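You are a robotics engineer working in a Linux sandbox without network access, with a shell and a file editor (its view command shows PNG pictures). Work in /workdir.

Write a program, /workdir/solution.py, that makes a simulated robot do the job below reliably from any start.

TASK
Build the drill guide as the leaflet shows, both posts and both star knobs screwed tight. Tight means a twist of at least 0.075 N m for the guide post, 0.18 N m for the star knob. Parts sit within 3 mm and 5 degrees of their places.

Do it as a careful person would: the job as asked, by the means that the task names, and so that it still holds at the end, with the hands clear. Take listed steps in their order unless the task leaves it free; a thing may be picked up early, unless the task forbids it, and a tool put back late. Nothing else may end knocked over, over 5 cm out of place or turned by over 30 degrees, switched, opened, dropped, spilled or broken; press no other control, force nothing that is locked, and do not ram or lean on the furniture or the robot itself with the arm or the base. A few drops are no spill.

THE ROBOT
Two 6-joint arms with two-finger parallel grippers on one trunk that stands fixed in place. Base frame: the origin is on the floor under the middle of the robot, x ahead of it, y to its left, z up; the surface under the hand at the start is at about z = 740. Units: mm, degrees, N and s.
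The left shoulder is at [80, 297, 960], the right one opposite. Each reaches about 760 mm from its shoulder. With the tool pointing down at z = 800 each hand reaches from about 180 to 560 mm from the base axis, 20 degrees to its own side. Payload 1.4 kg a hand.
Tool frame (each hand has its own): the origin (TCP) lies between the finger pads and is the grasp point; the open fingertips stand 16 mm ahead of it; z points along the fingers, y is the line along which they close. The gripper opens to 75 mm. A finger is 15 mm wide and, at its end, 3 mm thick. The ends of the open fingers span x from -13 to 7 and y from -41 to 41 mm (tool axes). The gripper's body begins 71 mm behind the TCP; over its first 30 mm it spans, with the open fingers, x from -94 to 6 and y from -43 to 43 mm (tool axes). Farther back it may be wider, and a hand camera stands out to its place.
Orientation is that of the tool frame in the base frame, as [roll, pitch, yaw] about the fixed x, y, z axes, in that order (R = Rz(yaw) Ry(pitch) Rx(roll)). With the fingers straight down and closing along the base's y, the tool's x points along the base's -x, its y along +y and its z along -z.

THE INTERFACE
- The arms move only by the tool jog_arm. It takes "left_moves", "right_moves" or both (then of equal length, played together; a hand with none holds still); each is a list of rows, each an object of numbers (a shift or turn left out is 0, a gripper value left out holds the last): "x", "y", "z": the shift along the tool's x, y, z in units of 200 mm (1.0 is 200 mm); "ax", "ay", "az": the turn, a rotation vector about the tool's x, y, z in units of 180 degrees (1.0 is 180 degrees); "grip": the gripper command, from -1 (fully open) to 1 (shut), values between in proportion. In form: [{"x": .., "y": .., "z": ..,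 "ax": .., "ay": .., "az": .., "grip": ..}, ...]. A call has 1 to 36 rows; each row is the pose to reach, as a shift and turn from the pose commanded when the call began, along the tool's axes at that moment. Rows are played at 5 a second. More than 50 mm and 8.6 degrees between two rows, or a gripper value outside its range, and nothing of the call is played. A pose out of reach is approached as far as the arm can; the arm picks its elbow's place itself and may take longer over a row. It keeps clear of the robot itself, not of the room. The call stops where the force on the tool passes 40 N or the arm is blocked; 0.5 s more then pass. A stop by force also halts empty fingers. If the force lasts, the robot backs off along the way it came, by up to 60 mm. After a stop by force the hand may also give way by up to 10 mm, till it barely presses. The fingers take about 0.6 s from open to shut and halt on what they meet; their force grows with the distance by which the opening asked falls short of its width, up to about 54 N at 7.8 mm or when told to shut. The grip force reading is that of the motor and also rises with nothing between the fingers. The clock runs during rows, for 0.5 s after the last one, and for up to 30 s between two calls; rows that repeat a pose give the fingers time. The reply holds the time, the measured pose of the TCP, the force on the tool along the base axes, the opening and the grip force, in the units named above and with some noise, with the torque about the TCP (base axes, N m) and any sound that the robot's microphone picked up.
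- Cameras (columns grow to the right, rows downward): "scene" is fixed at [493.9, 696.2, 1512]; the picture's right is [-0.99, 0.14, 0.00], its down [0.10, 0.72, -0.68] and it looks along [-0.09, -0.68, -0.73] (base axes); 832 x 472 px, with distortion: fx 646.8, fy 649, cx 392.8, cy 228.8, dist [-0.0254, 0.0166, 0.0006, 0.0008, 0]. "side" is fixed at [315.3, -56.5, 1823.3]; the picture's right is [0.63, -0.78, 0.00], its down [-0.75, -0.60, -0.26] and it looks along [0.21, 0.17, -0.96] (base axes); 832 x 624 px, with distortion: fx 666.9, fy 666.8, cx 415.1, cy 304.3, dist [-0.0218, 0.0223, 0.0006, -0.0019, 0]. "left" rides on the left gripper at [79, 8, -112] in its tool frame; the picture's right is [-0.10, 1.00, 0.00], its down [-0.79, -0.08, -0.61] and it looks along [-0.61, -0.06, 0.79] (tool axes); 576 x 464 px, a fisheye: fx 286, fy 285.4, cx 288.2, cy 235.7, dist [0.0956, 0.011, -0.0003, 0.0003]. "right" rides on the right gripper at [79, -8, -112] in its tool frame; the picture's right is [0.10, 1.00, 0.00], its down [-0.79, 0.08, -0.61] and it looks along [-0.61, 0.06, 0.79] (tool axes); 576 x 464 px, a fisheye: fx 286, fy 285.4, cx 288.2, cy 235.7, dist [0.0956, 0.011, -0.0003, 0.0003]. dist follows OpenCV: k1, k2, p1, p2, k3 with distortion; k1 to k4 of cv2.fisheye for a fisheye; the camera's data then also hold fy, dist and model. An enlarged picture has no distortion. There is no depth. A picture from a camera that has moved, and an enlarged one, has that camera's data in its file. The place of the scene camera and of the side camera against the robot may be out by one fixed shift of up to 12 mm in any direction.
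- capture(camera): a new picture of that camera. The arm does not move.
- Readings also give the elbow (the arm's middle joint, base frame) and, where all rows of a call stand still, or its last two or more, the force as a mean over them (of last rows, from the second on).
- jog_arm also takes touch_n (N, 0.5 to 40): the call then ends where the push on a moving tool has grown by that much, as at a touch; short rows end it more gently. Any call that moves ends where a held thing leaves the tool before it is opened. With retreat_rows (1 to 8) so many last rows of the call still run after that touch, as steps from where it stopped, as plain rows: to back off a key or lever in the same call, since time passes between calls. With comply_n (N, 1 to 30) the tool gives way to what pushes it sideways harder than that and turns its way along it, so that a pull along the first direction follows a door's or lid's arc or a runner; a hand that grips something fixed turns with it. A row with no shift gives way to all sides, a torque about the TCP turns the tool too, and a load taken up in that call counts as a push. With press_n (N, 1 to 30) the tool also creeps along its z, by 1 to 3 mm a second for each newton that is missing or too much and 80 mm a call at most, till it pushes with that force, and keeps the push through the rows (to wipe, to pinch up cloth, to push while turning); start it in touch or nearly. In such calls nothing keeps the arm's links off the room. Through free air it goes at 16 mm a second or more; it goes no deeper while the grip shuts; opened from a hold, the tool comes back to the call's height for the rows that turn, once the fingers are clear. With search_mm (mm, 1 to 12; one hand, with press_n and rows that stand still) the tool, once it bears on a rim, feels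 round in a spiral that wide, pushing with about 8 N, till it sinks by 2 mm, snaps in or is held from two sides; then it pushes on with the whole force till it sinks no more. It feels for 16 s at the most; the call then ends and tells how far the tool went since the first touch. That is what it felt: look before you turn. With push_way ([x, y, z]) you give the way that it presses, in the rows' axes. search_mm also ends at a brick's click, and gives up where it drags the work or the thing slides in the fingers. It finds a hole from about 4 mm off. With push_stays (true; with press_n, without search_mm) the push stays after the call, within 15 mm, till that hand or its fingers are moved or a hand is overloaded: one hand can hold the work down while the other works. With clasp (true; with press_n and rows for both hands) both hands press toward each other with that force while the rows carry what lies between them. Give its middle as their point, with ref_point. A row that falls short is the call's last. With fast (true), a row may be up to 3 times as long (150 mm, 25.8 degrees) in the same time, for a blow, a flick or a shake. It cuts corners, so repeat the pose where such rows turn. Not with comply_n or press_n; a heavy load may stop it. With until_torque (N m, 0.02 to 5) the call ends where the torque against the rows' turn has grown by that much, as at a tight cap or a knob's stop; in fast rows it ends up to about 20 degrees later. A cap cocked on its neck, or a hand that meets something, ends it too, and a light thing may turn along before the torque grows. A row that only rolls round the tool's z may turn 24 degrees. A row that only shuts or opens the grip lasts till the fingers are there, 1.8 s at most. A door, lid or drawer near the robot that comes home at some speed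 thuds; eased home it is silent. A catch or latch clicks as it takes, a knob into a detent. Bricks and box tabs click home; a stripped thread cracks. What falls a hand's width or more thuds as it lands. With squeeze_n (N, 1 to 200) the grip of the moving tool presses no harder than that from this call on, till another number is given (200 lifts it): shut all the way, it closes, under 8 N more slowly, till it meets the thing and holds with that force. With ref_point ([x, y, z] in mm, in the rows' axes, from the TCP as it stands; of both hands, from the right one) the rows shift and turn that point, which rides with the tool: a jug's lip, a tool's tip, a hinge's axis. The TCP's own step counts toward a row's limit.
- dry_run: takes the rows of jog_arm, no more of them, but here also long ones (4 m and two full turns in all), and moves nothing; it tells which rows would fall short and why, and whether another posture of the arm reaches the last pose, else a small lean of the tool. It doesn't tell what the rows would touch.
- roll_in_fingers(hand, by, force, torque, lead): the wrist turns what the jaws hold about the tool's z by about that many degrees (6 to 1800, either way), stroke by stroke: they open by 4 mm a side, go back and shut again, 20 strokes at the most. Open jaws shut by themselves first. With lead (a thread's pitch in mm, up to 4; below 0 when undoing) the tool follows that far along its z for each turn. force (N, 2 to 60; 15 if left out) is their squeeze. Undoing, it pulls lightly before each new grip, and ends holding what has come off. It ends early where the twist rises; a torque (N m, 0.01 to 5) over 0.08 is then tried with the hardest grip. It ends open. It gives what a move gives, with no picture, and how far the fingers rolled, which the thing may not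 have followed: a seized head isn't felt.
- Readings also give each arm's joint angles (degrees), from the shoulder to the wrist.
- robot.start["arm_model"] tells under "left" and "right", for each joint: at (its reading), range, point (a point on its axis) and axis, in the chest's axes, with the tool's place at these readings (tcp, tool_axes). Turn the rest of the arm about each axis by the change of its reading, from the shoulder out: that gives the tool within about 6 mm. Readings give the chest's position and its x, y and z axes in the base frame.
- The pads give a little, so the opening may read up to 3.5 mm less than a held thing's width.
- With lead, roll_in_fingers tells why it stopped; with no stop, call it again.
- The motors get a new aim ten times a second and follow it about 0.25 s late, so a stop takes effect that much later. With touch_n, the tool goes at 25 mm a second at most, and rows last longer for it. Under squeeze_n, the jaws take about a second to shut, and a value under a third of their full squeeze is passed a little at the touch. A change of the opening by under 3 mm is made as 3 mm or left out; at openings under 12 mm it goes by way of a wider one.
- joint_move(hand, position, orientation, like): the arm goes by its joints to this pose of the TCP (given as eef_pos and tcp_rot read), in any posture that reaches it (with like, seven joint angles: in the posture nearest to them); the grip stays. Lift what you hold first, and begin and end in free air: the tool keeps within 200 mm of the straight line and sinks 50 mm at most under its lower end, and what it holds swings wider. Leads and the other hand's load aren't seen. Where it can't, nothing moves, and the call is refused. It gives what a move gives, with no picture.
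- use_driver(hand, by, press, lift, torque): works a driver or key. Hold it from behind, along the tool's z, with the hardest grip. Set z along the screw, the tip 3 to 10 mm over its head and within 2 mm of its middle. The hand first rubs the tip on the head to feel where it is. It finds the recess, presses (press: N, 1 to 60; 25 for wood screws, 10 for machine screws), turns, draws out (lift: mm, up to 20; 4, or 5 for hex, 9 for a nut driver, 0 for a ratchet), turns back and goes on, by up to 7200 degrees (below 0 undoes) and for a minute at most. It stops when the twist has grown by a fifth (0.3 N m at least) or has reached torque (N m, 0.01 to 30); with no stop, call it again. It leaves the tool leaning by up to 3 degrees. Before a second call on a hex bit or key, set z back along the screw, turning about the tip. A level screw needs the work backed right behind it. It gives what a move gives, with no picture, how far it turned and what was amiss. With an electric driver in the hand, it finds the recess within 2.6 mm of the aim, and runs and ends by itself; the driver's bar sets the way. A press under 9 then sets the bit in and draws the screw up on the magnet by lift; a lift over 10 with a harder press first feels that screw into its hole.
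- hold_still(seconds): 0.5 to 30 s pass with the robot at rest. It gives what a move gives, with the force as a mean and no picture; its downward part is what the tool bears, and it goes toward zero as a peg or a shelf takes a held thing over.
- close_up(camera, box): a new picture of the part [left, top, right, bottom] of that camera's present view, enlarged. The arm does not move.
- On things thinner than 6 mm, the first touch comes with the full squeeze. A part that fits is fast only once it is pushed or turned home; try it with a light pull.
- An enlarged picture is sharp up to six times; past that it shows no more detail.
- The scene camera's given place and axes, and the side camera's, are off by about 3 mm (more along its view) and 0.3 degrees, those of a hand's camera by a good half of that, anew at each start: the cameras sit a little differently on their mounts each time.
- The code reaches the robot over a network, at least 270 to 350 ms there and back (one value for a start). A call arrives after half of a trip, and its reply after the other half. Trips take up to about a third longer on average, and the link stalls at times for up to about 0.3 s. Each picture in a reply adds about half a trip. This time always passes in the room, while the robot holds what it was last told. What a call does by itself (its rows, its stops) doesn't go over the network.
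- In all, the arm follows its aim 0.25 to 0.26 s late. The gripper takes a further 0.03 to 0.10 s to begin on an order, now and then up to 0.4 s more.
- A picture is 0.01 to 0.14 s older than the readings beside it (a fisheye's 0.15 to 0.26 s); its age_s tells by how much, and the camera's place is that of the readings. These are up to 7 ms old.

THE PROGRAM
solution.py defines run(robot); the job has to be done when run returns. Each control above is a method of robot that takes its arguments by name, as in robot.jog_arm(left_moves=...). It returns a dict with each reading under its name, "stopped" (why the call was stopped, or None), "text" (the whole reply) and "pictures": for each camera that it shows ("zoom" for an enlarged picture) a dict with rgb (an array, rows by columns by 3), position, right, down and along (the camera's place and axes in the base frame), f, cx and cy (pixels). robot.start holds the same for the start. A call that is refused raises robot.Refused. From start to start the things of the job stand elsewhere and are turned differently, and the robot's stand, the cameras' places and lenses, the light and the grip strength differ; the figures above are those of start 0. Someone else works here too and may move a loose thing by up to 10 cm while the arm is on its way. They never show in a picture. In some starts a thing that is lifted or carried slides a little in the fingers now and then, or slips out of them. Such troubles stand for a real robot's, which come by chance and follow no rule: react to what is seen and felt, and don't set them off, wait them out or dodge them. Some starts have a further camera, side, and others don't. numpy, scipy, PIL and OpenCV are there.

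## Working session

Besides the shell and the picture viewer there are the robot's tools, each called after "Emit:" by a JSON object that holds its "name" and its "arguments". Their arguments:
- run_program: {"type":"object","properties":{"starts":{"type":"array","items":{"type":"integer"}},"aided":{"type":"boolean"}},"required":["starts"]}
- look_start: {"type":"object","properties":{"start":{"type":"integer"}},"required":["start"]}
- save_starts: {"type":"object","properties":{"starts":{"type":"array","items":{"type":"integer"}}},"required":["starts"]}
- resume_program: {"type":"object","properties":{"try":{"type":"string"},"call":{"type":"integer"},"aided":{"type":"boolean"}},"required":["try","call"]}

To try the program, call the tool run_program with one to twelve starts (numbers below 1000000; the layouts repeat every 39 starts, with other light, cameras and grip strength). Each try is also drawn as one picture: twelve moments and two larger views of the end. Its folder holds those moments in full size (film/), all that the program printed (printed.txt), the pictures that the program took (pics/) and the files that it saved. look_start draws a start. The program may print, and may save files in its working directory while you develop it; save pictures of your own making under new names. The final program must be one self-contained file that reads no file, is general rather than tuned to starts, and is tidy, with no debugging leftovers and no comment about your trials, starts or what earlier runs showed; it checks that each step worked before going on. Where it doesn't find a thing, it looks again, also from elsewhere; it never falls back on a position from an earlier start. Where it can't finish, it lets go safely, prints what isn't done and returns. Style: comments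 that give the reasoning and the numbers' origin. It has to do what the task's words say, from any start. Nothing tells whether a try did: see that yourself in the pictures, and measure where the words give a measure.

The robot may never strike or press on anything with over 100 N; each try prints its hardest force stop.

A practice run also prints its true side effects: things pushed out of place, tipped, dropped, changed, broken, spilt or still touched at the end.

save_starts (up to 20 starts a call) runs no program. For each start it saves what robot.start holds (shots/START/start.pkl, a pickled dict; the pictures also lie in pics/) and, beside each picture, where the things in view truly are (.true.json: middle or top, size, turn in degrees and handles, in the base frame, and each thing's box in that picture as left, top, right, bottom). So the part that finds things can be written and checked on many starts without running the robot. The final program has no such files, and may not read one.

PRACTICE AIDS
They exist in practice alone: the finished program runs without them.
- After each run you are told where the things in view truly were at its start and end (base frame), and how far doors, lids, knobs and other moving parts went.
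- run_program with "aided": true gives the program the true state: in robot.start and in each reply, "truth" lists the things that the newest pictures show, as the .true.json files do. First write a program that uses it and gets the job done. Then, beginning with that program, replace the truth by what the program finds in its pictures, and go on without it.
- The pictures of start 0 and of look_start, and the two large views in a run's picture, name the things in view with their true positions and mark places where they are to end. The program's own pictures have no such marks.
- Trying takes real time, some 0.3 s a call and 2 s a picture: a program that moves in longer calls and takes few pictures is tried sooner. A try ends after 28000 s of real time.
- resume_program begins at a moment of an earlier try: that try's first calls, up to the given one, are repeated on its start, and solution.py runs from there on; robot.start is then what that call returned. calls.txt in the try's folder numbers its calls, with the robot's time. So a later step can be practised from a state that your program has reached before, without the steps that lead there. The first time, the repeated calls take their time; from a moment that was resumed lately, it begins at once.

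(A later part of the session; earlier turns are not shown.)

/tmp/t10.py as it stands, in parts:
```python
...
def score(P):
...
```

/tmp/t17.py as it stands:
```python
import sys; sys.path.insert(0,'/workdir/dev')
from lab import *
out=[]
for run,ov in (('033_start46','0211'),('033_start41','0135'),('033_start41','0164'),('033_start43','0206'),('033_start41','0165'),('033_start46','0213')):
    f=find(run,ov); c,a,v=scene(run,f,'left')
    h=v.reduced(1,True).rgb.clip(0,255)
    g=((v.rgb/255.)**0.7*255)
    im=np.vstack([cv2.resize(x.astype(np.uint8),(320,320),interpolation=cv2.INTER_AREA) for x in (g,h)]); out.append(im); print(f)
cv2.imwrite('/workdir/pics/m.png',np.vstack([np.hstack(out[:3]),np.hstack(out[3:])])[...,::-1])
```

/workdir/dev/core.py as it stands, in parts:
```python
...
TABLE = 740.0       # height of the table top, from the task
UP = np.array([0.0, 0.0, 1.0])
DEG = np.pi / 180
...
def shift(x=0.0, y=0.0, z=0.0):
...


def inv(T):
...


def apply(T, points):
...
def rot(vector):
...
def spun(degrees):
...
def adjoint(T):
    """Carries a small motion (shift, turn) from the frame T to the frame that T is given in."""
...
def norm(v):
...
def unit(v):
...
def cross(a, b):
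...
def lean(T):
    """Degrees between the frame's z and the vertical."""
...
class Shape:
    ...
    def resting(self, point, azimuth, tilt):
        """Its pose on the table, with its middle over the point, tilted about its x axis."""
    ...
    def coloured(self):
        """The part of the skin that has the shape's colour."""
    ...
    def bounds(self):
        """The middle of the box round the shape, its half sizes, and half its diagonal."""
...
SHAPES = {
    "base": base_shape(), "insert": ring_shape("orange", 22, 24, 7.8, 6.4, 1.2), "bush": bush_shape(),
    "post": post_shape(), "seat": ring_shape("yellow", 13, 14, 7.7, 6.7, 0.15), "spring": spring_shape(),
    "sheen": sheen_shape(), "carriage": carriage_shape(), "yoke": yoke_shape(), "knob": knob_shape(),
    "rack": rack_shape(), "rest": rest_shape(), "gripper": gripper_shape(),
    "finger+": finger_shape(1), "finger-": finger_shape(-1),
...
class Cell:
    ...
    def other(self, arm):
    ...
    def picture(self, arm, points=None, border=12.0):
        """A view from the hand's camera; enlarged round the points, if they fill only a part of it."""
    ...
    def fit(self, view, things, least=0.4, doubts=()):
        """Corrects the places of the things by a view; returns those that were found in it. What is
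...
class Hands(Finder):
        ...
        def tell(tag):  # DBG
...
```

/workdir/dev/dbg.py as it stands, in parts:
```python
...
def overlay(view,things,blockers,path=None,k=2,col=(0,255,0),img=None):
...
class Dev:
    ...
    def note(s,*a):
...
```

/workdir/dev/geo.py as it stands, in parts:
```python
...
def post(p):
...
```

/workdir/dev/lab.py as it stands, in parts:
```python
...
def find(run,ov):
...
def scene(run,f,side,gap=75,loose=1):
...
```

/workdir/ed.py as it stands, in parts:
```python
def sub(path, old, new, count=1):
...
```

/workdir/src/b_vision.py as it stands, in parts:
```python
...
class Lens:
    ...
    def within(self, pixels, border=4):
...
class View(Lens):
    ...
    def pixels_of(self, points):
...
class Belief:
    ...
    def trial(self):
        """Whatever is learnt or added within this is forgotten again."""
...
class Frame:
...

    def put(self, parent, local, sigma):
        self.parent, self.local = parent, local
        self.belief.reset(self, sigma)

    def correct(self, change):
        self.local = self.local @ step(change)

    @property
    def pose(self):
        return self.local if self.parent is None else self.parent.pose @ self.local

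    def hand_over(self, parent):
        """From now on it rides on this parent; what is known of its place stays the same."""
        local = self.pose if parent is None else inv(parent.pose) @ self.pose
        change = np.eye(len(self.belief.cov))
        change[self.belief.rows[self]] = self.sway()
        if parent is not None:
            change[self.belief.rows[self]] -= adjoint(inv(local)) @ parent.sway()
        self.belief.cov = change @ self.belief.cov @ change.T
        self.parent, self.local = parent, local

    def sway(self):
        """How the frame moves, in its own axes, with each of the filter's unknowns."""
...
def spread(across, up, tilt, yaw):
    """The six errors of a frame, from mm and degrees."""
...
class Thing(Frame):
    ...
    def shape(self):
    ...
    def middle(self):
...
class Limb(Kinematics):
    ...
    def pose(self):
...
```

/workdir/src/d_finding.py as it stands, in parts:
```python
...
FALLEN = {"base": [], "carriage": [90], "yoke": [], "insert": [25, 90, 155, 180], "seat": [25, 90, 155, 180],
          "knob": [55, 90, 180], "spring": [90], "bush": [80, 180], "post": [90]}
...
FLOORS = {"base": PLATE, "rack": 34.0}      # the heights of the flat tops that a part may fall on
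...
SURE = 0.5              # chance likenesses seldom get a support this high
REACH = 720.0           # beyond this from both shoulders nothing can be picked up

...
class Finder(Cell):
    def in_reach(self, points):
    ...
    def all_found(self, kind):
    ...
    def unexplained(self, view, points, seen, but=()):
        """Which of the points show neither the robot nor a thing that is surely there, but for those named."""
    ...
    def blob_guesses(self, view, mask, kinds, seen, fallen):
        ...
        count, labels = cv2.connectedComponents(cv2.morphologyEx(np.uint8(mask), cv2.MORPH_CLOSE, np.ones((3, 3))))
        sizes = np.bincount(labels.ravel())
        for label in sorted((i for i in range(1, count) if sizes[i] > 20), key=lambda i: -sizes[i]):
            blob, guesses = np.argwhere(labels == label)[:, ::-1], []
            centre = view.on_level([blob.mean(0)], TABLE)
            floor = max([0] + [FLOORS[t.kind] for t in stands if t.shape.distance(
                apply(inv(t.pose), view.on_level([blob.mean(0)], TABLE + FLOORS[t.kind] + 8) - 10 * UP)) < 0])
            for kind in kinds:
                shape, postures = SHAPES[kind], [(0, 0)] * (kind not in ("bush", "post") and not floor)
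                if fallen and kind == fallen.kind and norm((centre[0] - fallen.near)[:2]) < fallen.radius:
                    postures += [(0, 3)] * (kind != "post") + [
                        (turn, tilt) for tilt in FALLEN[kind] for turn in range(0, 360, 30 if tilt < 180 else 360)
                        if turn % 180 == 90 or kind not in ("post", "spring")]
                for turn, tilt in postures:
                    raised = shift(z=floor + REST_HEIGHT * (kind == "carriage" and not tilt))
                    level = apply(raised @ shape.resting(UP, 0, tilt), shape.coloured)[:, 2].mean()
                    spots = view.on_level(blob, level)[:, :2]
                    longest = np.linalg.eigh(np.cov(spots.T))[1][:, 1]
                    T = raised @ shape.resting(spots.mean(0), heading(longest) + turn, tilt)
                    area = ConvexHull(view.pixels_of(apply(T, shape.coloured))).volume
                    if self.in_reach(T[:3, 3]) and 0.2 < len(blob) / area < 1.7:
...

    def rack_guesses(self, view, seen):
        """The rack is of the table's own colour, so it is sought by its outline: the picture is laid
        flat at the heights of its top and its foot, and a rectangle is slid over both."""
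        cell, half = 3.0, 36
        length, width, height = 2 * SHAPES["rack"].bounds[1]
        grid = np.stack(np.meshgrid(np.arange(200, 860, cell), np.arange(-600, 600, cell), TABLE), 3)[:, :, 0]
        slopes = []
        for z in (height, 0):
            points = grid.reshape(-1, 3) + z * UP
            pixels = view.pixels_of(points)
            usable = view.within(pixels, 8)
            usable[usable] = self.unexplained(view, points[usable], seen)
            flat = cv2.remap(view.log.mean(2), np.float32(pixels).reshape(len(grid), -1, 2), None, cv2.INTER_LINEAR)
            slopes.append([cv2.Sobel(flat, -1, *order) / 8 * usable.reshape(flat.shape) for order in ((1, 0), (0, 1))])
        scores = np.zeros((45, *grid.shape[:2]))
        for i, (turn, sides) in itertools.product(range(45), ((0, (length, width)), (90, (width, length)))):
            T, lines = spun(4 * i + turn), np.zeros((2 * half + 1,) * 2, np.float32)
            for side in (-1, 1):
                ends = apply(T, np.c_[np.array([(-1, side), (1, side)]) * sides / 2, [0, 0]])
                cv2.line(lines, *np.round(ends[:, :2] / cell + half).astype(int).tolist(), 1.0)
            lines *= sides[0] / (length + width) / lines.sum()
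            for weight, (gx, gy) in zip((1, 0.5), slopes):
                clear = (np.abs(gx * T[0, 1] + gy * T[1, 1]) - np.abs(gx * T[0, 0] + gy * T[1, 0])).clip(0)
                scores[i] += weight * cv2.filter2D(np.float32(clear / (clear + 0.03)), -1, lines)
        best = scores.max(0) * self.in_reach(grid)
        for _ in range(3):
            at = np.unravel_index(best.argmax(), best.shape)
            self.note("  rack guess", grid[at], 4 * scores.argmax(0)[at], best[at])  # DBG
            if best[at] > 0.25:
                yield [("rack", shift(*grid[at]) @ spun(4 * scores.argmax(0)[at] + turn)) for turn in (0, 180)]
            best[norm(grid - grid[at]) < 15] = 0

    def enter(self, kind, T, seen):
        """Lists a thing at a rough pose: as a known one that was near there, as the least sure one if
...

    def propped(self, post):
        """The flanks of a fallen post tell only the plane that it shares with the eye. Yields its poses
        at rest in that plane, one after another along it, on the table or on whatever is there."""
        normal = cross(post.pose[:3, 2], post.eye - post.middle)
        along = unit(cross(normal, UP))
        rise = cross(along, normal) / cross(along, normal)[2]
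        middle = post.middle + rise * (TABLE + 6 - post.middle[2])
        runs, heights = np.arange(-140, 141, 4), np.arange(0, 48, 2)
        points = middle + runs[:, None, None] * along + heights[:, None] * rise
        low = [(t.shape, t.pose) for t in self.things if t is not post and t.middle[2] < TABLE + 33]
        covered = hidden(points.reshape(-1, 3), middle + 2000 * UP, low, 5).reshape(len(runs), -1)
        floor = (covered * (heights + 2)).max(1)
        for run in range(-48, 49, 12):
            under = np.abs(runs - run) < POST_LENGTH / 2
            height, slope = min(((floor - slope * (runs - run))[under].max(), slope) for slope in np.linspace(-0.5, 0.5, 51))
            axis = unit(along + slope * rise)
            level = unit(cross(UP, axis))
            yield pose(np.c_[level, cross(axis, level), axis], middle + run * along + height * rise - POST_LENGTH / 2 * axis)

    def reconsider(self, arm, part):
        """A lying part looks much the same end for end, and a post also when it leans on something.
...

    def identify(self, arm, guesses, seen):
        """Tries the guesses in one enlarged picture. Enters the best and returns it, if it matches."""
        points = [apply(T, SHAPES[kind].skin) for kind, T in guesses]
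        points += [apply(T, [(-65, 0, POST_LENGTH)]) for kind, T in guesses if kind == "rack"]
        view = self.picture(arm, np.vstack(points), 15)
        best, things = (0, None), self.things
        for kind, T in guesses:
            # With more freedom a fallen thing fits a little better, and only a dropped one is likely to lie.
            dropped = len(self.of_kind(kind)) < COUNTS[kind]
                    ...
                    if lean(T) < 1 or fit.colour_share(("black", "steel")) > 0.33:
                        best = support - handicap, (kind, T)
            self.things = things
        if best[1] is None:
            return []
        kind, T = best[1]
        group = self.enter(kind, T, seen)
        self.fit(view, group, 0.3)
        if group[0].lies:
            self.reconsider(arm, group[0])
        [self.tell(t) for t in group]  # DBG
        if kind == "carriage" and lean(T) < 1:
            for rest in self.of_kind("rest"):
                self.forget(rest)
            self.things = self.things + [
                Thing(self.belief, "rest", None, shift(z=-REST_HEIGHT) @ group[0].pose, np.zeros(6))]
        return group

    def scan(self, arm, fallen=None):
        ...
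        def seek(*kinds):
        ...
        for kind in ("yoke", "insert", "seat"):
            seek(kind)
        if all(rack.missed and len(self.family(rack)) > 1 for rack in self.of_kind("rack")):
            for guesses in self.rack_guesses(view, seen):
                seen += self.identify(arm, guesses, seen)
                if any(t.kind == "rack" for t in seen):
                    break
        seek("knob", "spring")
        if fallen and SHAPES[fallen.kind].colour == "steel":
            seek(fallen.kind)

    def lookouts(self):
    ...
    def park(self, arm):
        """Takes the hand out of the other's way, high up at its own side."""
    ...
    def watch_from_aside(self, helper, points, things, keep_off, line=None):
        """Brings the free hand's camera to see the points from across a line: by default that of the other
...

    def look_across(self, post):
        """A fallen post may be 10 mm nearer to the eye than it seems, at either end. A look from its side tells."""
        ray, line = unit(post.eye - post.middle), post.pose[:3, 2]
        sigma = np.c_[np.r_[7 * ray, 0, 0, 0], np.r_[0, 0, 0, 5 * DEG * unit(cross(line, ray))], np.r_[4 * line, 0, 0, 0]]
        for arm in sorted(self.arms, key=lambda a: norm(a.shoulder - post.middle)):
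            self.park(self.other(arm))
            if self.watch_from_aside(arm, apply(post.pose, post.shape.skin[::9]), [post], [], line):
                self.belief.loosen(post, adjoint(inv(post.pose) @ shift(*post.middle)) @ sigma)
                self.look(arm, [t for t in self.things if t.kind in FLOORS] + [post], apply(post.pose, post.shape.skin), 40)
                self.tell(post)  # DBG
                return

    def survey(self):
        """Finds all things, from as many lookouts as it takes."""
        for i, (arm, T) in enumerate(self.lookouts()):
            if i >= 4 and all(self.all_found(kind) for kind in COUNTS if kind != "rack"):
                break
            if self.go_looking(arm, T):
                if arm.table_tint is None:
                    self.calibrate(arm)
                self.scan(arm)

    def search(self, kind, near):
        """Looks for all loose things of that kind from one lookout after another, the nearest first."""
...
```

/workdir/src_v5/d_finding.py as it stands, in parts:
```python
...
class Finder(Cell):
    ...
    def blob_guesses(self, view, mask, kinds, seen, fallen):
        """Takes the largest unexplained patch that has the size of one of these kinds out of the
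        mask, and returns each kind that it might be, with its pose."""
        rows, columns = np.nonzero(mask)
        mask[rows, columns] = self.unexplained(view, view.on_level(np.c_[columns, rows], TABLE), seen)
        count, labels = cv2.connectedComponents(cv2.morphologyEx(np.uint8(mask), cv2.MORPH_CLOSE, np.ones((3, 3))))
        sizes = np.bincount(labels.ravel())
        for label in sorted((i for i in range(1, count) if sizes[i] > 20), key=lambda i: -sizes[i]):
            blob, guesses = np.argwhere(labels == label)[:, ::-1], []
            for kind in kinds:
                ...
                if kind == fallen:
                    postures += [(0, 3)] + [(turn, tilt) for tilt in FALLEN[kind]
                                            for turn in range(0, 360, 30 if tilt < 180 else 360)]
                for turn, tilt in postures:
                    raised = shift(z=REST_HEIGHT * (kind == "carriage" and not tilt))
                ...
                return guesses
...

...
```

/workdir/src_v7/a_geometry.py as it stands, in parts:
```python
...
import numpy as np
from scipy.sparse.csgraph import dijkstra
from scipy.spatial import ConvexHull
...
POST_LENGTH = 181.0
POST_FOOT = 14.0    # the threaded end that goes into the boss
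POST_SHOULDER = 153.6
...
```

View /workdir/pics/m.png

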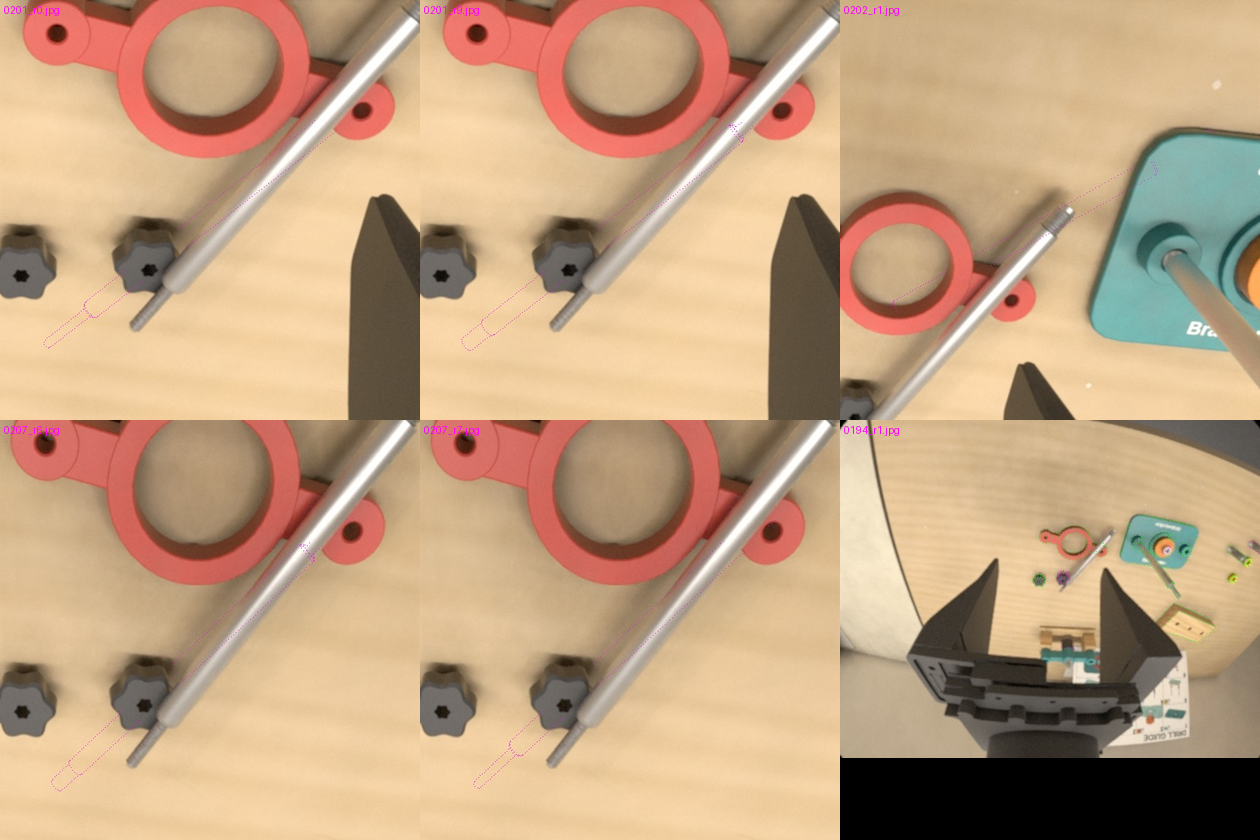

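```bash
cd /workdir && rm pics/m.png; sed -i "s/'0165'/'0166'/" /tmp/t17.py && python3 /tmp/t17.py && ls pics/m.png
```

```text
/workdir/runs/033_start46/pics/246_zoom.png
/workdir/runs/033_start41/pics/162_zoom.png
/workdir/runs/033_start41/pics/194_zoom.png
/workdir/runs/033_start43/pics/241_zoom.png
/workdir/runs/033_start41/pics/197_zoom.png
/workdir/runs/033_start46/pics/248_zoom.png
pics/m.png
```

View /workdir/pics/m.png

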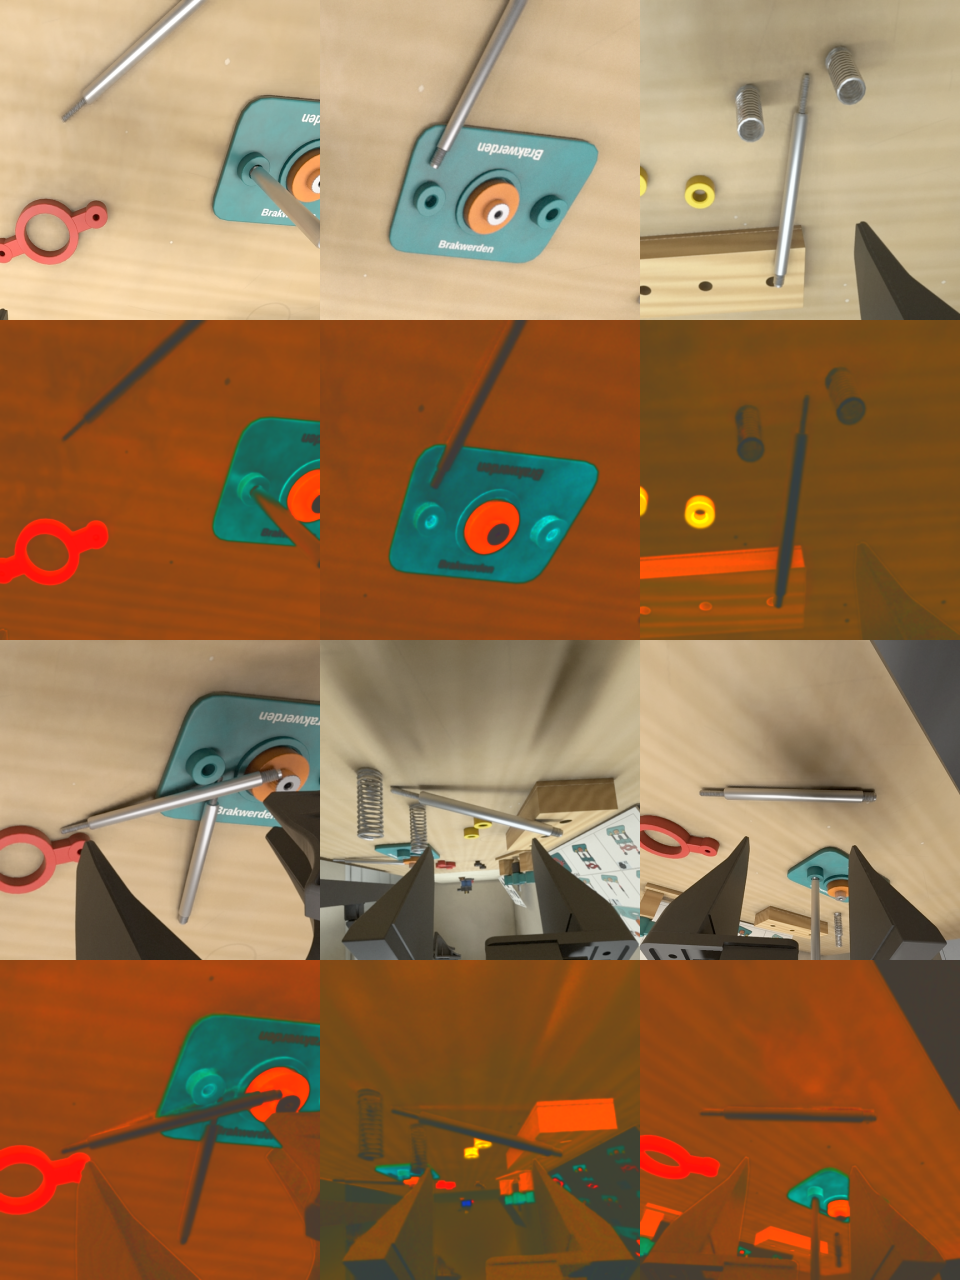

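```bash
cd /workdir && cat > /tmp/e5.py <<'EOF'
from ed import *
s=open('src/d_finding.py').read()
a=s.index('    def propped('); b=s.index('    def identify(')
s=s[:a]+'''    def choose(self, view, part, poses, sigma):
        """Gives a fallen part the one of these poses that the view fits best, if it fits any. Sigma has
        the errors of each in its columns, in the room's axes."""
        def support(T):
            part.put(None, T, adjoint(inv(T) @ shift(*apply(T, part.shape.bounds[0]))) @ sigma)
            return part.support if self.fit(view, [part]) else 0

        supports = []
        for T in poses:
            with self.belief.trial():
                supports.append(support(T))
        self.note("  likenesses", supports)  # DBG
        return any(supports) and support(poses[np.argmax(supports)]) > 0

'''+s[b:]
a=s.index('    def look_across('); b=s.index('    def survey(')
s=s[:a]+'''    def look_across(self, post):
        """From above, a fallen post tells only the plane that it shares with the eye: it may lean on something,
        by up to 20 degrees, and its ends are hard to tell. A look from its side shows both."""
        ray, line = unit(post.eye - post.middle), post.pose[:3, 2]
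        sigma = np.c_[np.r_[15 * ray, 0, 0, 0], np.r_[0, 0, 0, 10.5 * DEG * unit(cross(line, ray))],
                      np.r_[6 * line, 0, 0, 0], np.diag(spread(1.5, 1, 0.5, 0.5))]
        poses = [shift(*(8 * ray + run * line)) @ T for run in range(-60, 61, 15) for T in (post.pose, post.end_for_end)]
        points = post.middle + 10 * UP + np.linspace(-120, 120, 25)[:, None] * line
        for arm in sorted(self.arms, key=lambda a: norm(a.shoulder - post.middle)):
            self.park(self.other(arm))
            if self.watch_from_aside(arm, points, [post], [], line):
                view = self.picture(arm, points, 35)
                self.fit(view, [t for t in self.things if t.kind in FLOORS])
                if self.choose(view, post, poses, sigma):
                    self.tell(post)  # DBG
                    return

'''+s[b:]
open('src/d_finding.py','w').write(s)
sub('d_finding.py','''        if group[0].lies:
            self.reconsider(arm, group[0])
''','''        if group[0].lies and kind != "post":     # it looks much the same end for end
            view = self.picture(arm, apply(group[0].pose, group[0].shape.skin), 30)
            self.choose(view, group[0], [group[0].pose, group[0].end_for_end], np.diag(spread(4, 3, 2, 2)))
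''')
sub('b_vision.py','''    @property
    def root(self):
''','''    @property
    def end_for_end(self):
        heights = self.shape.coloured[:, 2]
        return self.pose @ shift(z=heights.min() + heights.max()) @ pose(rot([np.pi, 0, 0]))

    @property
    def root(self):
''')
sub('d_finding.py','''    def rack_guesses(self, view, seen):
        """The rack is of the table's own colour, so it is sought by its outline: the picture is laid
        flat at the heights of its top and its foot, and a rectangle is slid over both."""
        cell, half = 3.0, 36
        length, width, height = 2 * SHAPES["rack"].bounds[1]
        grid = np.stack(np.meshgrid(np.arange(200, 860, cell), np.arange(-600, 600, cell), TABLE), 3)[:, :, 0]
        slopes = []
        for z in (height, 0):
            points = grid.reshape(-1, 3) + z * UP
            pixels = view.pixels_of(points)
            usable = view.within(pixels, 8)
            usable[usable] = self.unexplained(view, points[usable], seen)
            flat = cv2.remap(view.log.mean(2), np.float32(pixels).reshape(len(grid), -1, 2), None, cv2.INTER_LINEAR)
            slopes.append([cv2.Sobel(flat, -1, *order) / 8 * usable.reshape(flat.shape) for order in ((1, 0), (0, 1))])
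        scores = np.zeros((45, *grid.shape[:2]))
''','''    def laid_flat(self, view, image, height, seen, but=()):
        """The image as if it showed the grid at that height over the table, and where that is unexplained."""
        points = GRID.reshape(-1, 3) + height * UP
        pixels = view.pixels_of(points)
        usable = view.within(pixels, 8)
        usable[usable] = self.unexplained(view, points[usable], seen, but)
        flat = cv2.remap(image, np.float32(pixels).reshape(len(GRID), -1, 2), None, cv2.INTER_LINEAR)
        return flat, usable.reshape(GRID.shape[:2])

    def peaks(self, scores, least, apart):
        """The three best places of the grid, each with the index of its best score."""
        best = scores.max(0) * self.in_reach(GRID)
        for _ in range(3):
            at = np.unravel_index(best.argmax(), best.shape)
            self.note("  peak", GRID[at], scores.argmax(0)[at], best[at])  # DBG
            if best[at] > least:
                yield GRID[at], scores.argmax(0)[at]
            best[norm(GRID - GRID[at]) < apart] = 0

    def post_guesses(self, view, seen):
        """A fallen post may lie across other things, so it is sought as a straight grey streak with
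        other hues 12 mm to either side."""
        low = [t for t in self.things if t.middle[2] < TABLE + 33 and t.kind != "post"]
        tint, usable = self.laid_flat(view, view.tint - view.arm.table_tint, 10, seen, low)
        grey, scores = usable & (tint[..., 1] > 0.05) & (np.abs(tint[..., 0]) < 0.3), []
        for turn in range(0, 180, 3):
            along, across = spun(turn)[:2, :2].T
            flanks = [cv2.warpAffine(tint, np.c_[np.eye(2), side / CELL * across], tint.shape[1::-1]) for side in (-12, 12)]
            contrast = np.minimum(*(norm(tint - flank) for flank in flanks))
            line = cv2.line(np.zeros((57, 57), np.float32), *np.round(28 + np.outer([-28, 28], along)).astype(int).tolist(), 1.0)
            scores.append(cv2.filter2D(np.float32(grey * contrast / (contrast + 0.1)), -1, line / line.sum()))
        for point, i in self.peaks(np.array(scores), 0.25, 70):
            yield [("post", shift(z=4) @ SHAPES["post"].resting(point, 3 * i + turn, 90)) for turn in (-90, 90)]

    def rack_guesses(self, view, seen):
        """The rack is of the table's own colour, so it is sought by its outline: the picture is laid
        flat at the heights of its top and its foot, and a rectangle is slid over both."""
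        length, width, height = 2 * SHAPES["rack"].bounds[1]
        half, slopes = 36, []
        for z in (height, 0):
            flat, usable = self.laid_flat(view, view.log.mean(2), z, seen)
            slopes.append([cv2.Sobel(flat, -1, *order) / 8 * usable for order in ((1, 0), (0, 1))])
        scores = np.zeros((45, *GRID.shape[:2]))
''')
sub('d_finding.py','ends[:, :2] / cell + half','ends[:, :2] / CELL + half')
sub('d_finding.py','''        best = scores.max(0) * self.in_reach(grid)
        for _ in range(3):
            at = np.unravel_index(best.argmax(), best.shape)
            self.note("  rack guess", grid[at], 4 * scores.argmax(0)[at], best[at])  # DBG
            if best[at] > 0.25:
                yield [("rack", shift(*grid[at]) @ spun(4 * scores.argmax(0)[at] + turn)) for turn in (0, 180)]
            best[norm(grid - grid[at]) < 15] = 0
''','''        for point, i in self.peaks(scores * (GRID[..., 0] > 260), 0.25, 15):
            yield [("rack", shift(*point) @ spun(4 * i + turn)) for turn in (0, 180)]
''')
sub('d_finding.py','''REACH = 720.0''','''CELL = 3.0              # mm between the points of a grid over the table
GRID = np.stack(np.meshgrid(np.arange(101, 860, CELL), np.arange(-630, 630, CELL), TABLE), 3)[:, :, 0]
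REACH = 720.0''')
sub('d_finding.py','''[(0, 0)] * (kind not in ("bush", "post") and not floor)''','''[(0, 0)] * (kind != "bush" and not floor)''')
sub('d_finding.py','''                    postures += [(0, 3)] * (kind != "post") + [
                        (turn, tilt) for tilt in FALLEN[kind] for turn in range(0, 360, 30 if tilt < 180 else 360)
                        if turn % 180 == 90 or kind not in ("post", "spring")]''','''                    postures += [(0, 3)] + [
                        (turn, tilt) for tilt in FALLEN[kind] for turn in range(0, 360, 30 if tilt < 180 else 360)
                        if turn % 180 == 90 or kind != "spring"]''')
sub('d_finding.py','''        if fallen and SHAPES[fallen.kind].colour == "steel":
            seek(fallen.kind)
''','''        if fallen and fallen.kind == "post":
            for guesses in self.post_guesses(view, seen):
                if not self.all_found("post"):
                    seen += self.identify(arm, guesses, seen)
        elif fallen and SHAPES[fallen.kind].colour == "steel":
            seek(fallen.kind)
''')
EOF
PYTHONPATH=. python3 /tmp/e5.py && ./build.sh && cat > /tmp/t18.py <<'EOF'
import sys; sys.path.insert(0,'/workdir/dev')
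from lab import *
import time,re,copy
# pairs: last full lookout picture before a likenesses line, and the across view after it
def cases():
    for d in sorted(glob.glob('/workdir/runs/033_start*')):
        L=open(d+'/log.txt').read().split('\n'); run=os.path.basename(d); seen=set()
        for i,l in enumerate(L):
            if 'likenesses' in l and len(l)>90:
                n=int(l.split()[0]); tr=re.search(r'true (\[.*?\]) \[.*?\] (\d+)',L[i+2]+L[i+1]+L[i+3])
                vs=[k for k in range(i,len(L)) if 'viewpoint' in L[k]]
                if not tr or tr.group(0) in seen or not vs: continue
                seen.add(tr.group(0))
                m=[x for x in L[vs[0]:vs[0]+12] if 'post believed' in x]
                if not m or tr.group(1) not in m[0]: continue
                full=[f for f in sorted(glob.glob(d+'/ov/*')) if int(os.path.basename(f)[:4])<n and cv2.imread(f).shape[1]==576 and int(os.path.basename(f)[:4])>n-9]
                if full: yield run,os.path.basename(full[-1])[:6],'%04d'%int(m[0].split()[0]),tr.group(1),tr.group(2)
C=list(cases()); tiles=[]
for run,o1,o2,tc,tt in C:
    side='left' if o1[5]=='l' else 'right'
    c,a,v=scene(run,find(run,o1),side,loose=0.1); b=copy.copy(a); b.solids=lambda:[]; c.arms=[a,b]; c.__class__=Job; c.tell=lambda t:None
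    a.table_tint=np.median(v.tint[60:200,160:420],(0,1)); pk=[]; c.note=lambda *x:pk.append(x[1:]) if 'peak' in x[0] else None
    c.in_reach=lambda p:p[...,0]<720
    G=list(c.post_guesses(v,[])); true=np.array([float(x) for x in tc.strip('[]').split()])
    print(run[-2:],o1,tc,tt,'peaks',[('%.2f'%p[2],int(norm((p[0]-true)[:2]))) for p in pk],end=' ')
    if not G: print(); continue
    g=min(G,key=lambda g:norm(apply(g[0][1],[0,0,90])-true)); t=c.enter('post',g[0][1],[])[0]; c.fit(v,[t],0.3); T=t.pose; eye=a.camera.pose[:3,3]; s1=t.support
    f2=find(run,o2); side=os.path.basename(glob.glob(f'/workdir/runs/{run}/ov/{o2}*')[0])[5]
    c,a,v=scene(run,f2,'left' if side=='l' else 'right',loose=0.3); b=copy.copy(a); b.solids=lambda:[]; c.arms=[a,b]; c.__class__=Job; c.tell=c.park=lambda t:None
    t=Thing(c.belief,'post',None,T,np.zeros(6)); t.eye=eye; c.things=[t]; c.watch_from_aside=lambda h,*x:h is a; c.picture=lambda *x:v
    S=[]; c.note=lambda *x:S.append(x[1]) if 'liken' in x[0] else None
    t0=time.time(); c.look_across(t); S=np.array(S[0]).reshape(-1,2)
    print('%.2f'%s1,S.max(0).round(2),'lean %.0f'%lean(t.pose),(t.middle-true).round(0),'%.0fs'%(time.time()-t0))
    tiles.append(cv2.resize(overlay(v,[t],lambda t:[],k=1),(400,400)))
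tiles+=[tiles[0]*0]*(-len(tiles)%4)
cv2.imwrite('/workdir/pics/m.png',np.vstack([np.hstack(tiles[i:i+4]) for i in range(0,len(tiles),4)])[...,::-1])
EOF
python3 /tmp/t18.py
```

```text
32 0122_l [468.  11. 749.] 88 peaks [('0.00', 738), ('0.00', 738), ('0.00', 738)] 
41 0134_r [246. -66. 751.] 95 peaks [('0.46', 56), ('0.36', 19), ('0.29', 101)] 0.60 [0.   0.46] lean 95 [2. 8. 9.] 2s
41 0163_l [517. 258. 765.] 105 peaks [('0.77', 22), ('0.56', 55), ('0.47', 91)] 0.59 [0.45 0.53] lean 101 [-6.  8.  4.] 1s
41 0300_l [517. 262. 765.] 105 peaks [('0.77', 24), ('0.57', 52), ('0.45', 94)] 0.60 [0.46 0.46] lean 100 [-11.   8.   6.] 1s
43 0113_r [438. -13. 758.] 82 peaks [('0.00', 703), ('0.00', 703), ('0.00', 703)] 
43 0315_r [394. -64. 760.] 101 peaks [('0.71', 18), ('0.70', 107), ('0.43', 70)] 0.36 [0.43 0.  ] lean 99 [19. -1. -4.] 1s
44 0126_l [417. 273. 746.] 90 peaks [('0.75', 25), ('0.47', 83), ('0.43', 69)] 0.75 [0.69 0.65] lean 93 [ -1. -23.  -4.] 2s
44 0185_l [394. 273. 746.] 90 peaks [('0.72', 24), ('0.47', 82), ('0.44', 67)] 0.79 [0.71 0.64] lean 93 [  6. -23.  -4.] 2s
45 0105_l [511. -49. 746.] 90 peaks [('0.00', 711), ('0.00', 711), ('0.00', 711)] 
45 0156_r [568. -55. 746.] 90 peaks [('0.73', 8), ('0.49', 68), ('0.43', 75)] 0.71 [0.8  0.74] lean 91 [-0. -2. -8.] 2s
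46 0136_l [ 375. -206.  746.] 90 peaks [('0.75', 28), ('0.48', 59), ('0.46', 92)] 0.59 [0.55 0.68] lean 98 [ 30. -29. -12.] 2s
46 0210_r [ 279. -183.  746.] 90 peaks [('0.51', 39), ('0.35', 41), ('0.30', 106)] 0.60 [0.62 0.59] lean 90 [-11. -15.   2.] 2s
47 0151_l [551.  -7. 746.] 90 peaks [('0.73', 3), ('0.46', 72), ('0.46', 67)] 0.68 [0.78 0.65] lean 94 [ 5.  3. -4.] 2s
47 0210_r [556.  -6. 746.] 90 peaks [('0.76', 23), ('0.48', 90), ('0.48', 54)] 0.71 [0.66 0.6 ] lean 93 [20. -2. -4.] 2s
```

View /workdir/pics/m.png

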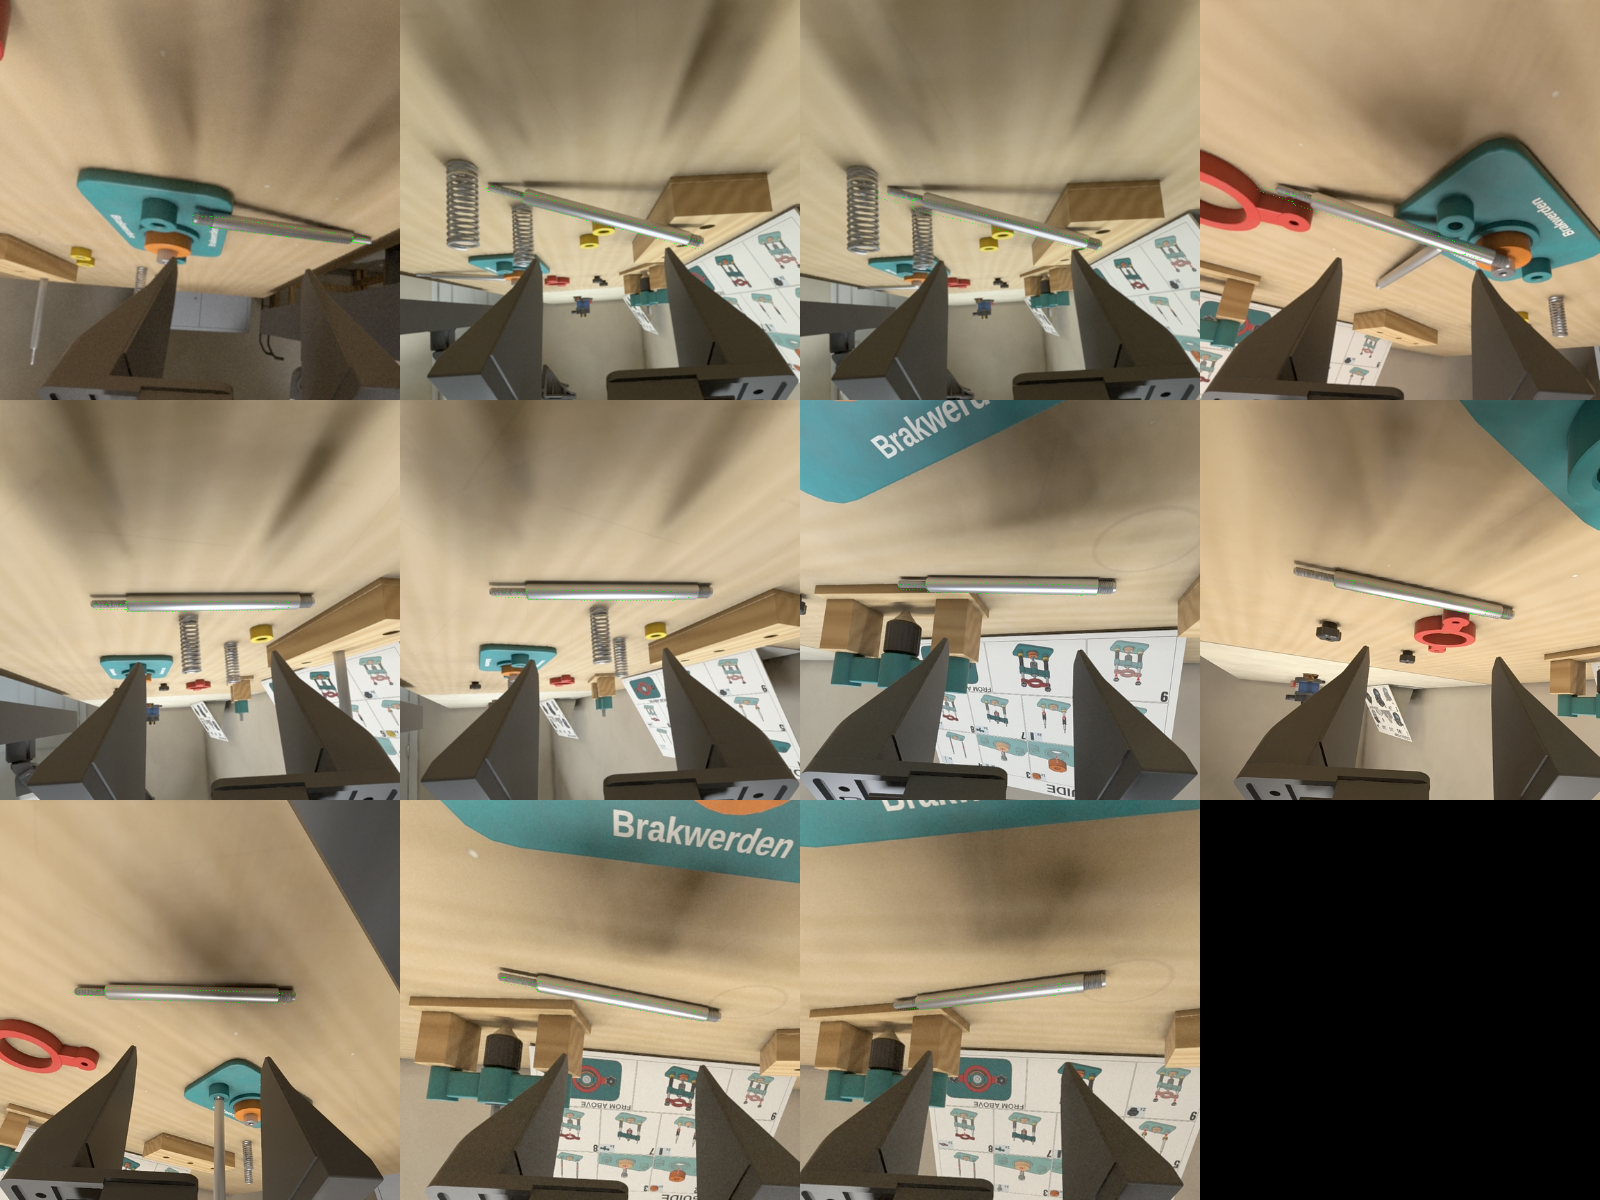

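```bash
cd /workdir && grep -n "^POST_\|^BOSS\|^PLATE" src/a_geometry.py; cat > /tmp/e6.py <<'EOF'
from ed import *
s=open('src/d_finding.py').read()
a=s.index('    def look_across('); b=s.index('    def survey(')
s=s[:a]+'''    def find_ends(self, view, post):
        """The outline tells little of a post's place along its axis. But along it the picture changes just
        at the ends and at the two shoulders, where the dull threads meet the bright shaft."""
        runs, axis = np.arange(-170, 170, 0.5), post.pose[:3, 2]
        across = unit(cross(axis, view.arm.camera.pose[:3, 3] - post.middle))
        points = post.middle + runs[:, None] * axis + np.linspace(-2, 2, 5)[:, None, None] * across
        pixels = np.float32(view.pixels_of(points.reshape(-1, 3))).reshape(5, -1, 2)
        lines = cv2.remap(view.log, pixels, None, cv2.INTER_LINEAR, borderMode=cv2.BORDER_REPLICATE)
        change = norm(gaussian_filter1d(lines, 3, axis=1, order=1)).mean(0)
        change /= change + 0.015
        marks = np.array([0, POST_FOOT, POST_SHOULDER, POST_LENGTH]) - POST_LENGTH / 2
        rated = [(np.interp(run + scale * marks, runs, change).mean()
                  - change[np.abs(runs - run - scale * marks[1:3].mean()) < 60].mean(), run, scale)
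                 for run in range(-70, 71) for size in np.linspace(0.94, 1.06, 9) for scale in (-size, size)]
        _, run, scale = max(rated)
        self.note("  ends", np.array(max(rated)), np.array(max(r for r in rated if r[2] * scale < 0)))  # DBG
        return shift(*(run * axis)) @ (post.pose if scale > 0 else post.end_for_end)

    def look_across(self, post):
        """From above, a fallen post tells only the plane that it shares with the eye: it may lean on something,
        by up to 20 degrees, and its ends are hard to tell. A look from its side shows both."""
        ray, line = unit(post.eye - post.middle), post.pose[:3, 2]
        sigma = np.c_[np.r_[15 * ray, 0, 0, 0], np.r_[0, 0, 0, 10.5 * DEG * unit(cross(line, ray))],
                      np.r_[6 * line, 0, 0, 0], np.diag(spread(1.5, 1, 0.5, 0.5))]
        poses = [shift(*(8 * ray + run * line)) @ post.pose for run in (-40, -20, 0, 20, 40)]
        points = post.middle + 10 * UP + np.linspace(-120, 120, 25)[:, None] * line
        for arm in sorted(self.arms, key=lambda a: norm(a.shoulder - post.middle)):
            self.park(self.other(arm))
            if self.watch_from_aside(arm, points, [post], [], line):
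                view = self.picture(arm, points, 35)
                self.fit(view, [t for t in self.things if t.kind in FLOORS])
                if self.choose(view, post, poses, sigma):
                    self.choose(view, post, [self.find_ends(view, post)], np.diag(spread(1.5, 1.5, 1, 1)))
                    self.tell(post)  # DBG
                    return

'''+s[b:]
open('src/d_finding.py','w').write(s)
EOF
PYTHONPATH=. python3 /tmp/e6.py && sed -n 1,22p src/a_geometry.py | grep -n import; sed -i 's/^from scipy.sparse.csgraph import dijkstra/from scipy.ndimage import gaussian_filter1d\n&/' src/a_geometry.py && ./build.sh && python3 - <<'EOF'
s=open('/tmp/t18.py').read()
s=s.replace("if 'liken' in x[0] else None","if 'liken' in x[0] else E.append(x[1:]) if 'ends' in x[0] else None; E=[]").replace("S=np.array(S[0]).reshape(-1,2)","").replace("S.max(0).round(2)","'%.2f %.2f'%(max(S[0]),max(S[-1])),*[e.round(2) for e in (E or [[]])[0]]")
s=s.replace("print(run[-2:],o1,tc,tt,'peaks',[('%.2f'%p[2],int(norm((p[0]-true)[:2]))) for p in pk],end=' ')","print(run[-2:],o1,tt,'%.2f'%pk[0][2],v.rgb.shape,end=' ')")
s=s.replace("tiles.append(cv2.resize(overlay(v,[t],lambda t:[],k=1),(400,400)))","""im=((v.rgb/255.)**.7*255).astype(np.uint8).copy(); P=v.pixels_of(apply(t.pose,[(0,0,z) for z in (0,POST_FOOT,POST_SHOULDER,POST_LENGTH)]))
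    for p,col in zip(P,((255,0,0),(255,0,0),(0,255,0),(0,255,0))): cv2.line(im,(int(p[0]),int(p[1])-18),(int(p[0]),int(p[1])+18),col,1)
    y=int(np.clip(P[:,1].mean()-90,0,len(im)-180)); tiles.append(cv2.resize(im[y:y+180],(400,130)))""").replace('%4','%3').replace('i+4','i+3').replace(',4)]',',3)]')
open('/tmp/t18.py','w').write(s)
EOF
rm pics/m.png; python3 /tmp/t18.py
```

```text
267:POST_X = 60.0       # from the middle of the base to each post
268:PLATE = 9.6         # the thickness of the base
269:BOSS_TOP = 26.0
271:POST_LENGTH = 181.0
272:POST_FOOT = 14.0    # the threaded end that goes into the boss
273:POST_SHOULDER = 153.6
1:import collections
2:import contextlib
3:import functools
4:import itertools
6:import cv2
7:import numpy as np
8:from scipy.sparse.csgraph import dijkstra
9:from scipy.spatial import ConvexHull
10:from scipy.spatial.transform import Rotation
32 0122_l 88 0.00 (576, 576, 3) 
41 0134_r 95 0.46 (576, 576, 3) 0.60 0.00 0.00 lean 90 [ 1. 14. -3.] 1s
41 0163_l 105 0.77 (576, 576, 3) 0.59 0.45 0.51 [ 0.57  0.   -1.  ] [ 0.51 11.    1.04] lean 99 [-8.  8.  6.] 1s
41 0300_l 105 0.77 (576, 576, 3) 0.60 0.46 0.50 [  0.57 -14.    -1.02] [ 0.53 -3.    1.06] lean 100 [-6.  7.  7.] 1s
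43 0113_r 82 0.00 (576, 576, 3) 
43 0315_r 101 0.71 (576, 576, 3) 0.36 0.41 0.00 [  0.53 -23.     1.06] [  0.47 -37.    -1.06] lean 99 [21. -5. -3.] 1s
44 0126_l 90 0.75 (576, 576, 3) 0.75 0.70 0.55 [  0.49 -25.     0.98] [  0.37 -54.    -0.94] lean 93 [ 27. -20.  -2.] 1s
44 0185_l 90 0.72 (576, 576, 3) 0.79 0.67 0.57 [  0.51 -25.     0.98] [  0.4  -12.    -0.97] lean 93 [ 32. -14.  -1.] 1s
45 0105_l 90 0.00 (576, 576, 3) 
45 0156_r 90 0.73 (576, 576, 3) 0.71 0.80 0.77 [ 0.57 -6.    1.06] [  0.36 -12.    -1.  ] lean 91 [ 1.  2. -8.] 1s
46 0136_l 90 0.75 (576, 576, 3) 0.59 0.57 0.44 [  0.41 -30.     1.03] [  0.27 -17.    -1.02] lean 82 [ 30. -24.  -8.] 1s
46 0210_r 90 0.51 (576, 576, 3) 0.60 0.60 0.57 [0.56 0.   1.02] [  0.29 -27.    -1.02] lean 90 [-10. -16.   2.] 1s
47 0151_l 90 0.73 (576, 576, 3) 0.68 0.78 0.76 [0.52 1.   1.02] [  0.41 -13.    -0.98] lean 94 [ 5.  3. -4.] 1s
47 0210_r 90 0.76 (576, 576, 3) 0.71 0.62 0.56 [ 0.5  -2.    0.94] [ 0.33 19.   -1.02] lean 92 [12. 21. -2.] 1s
```

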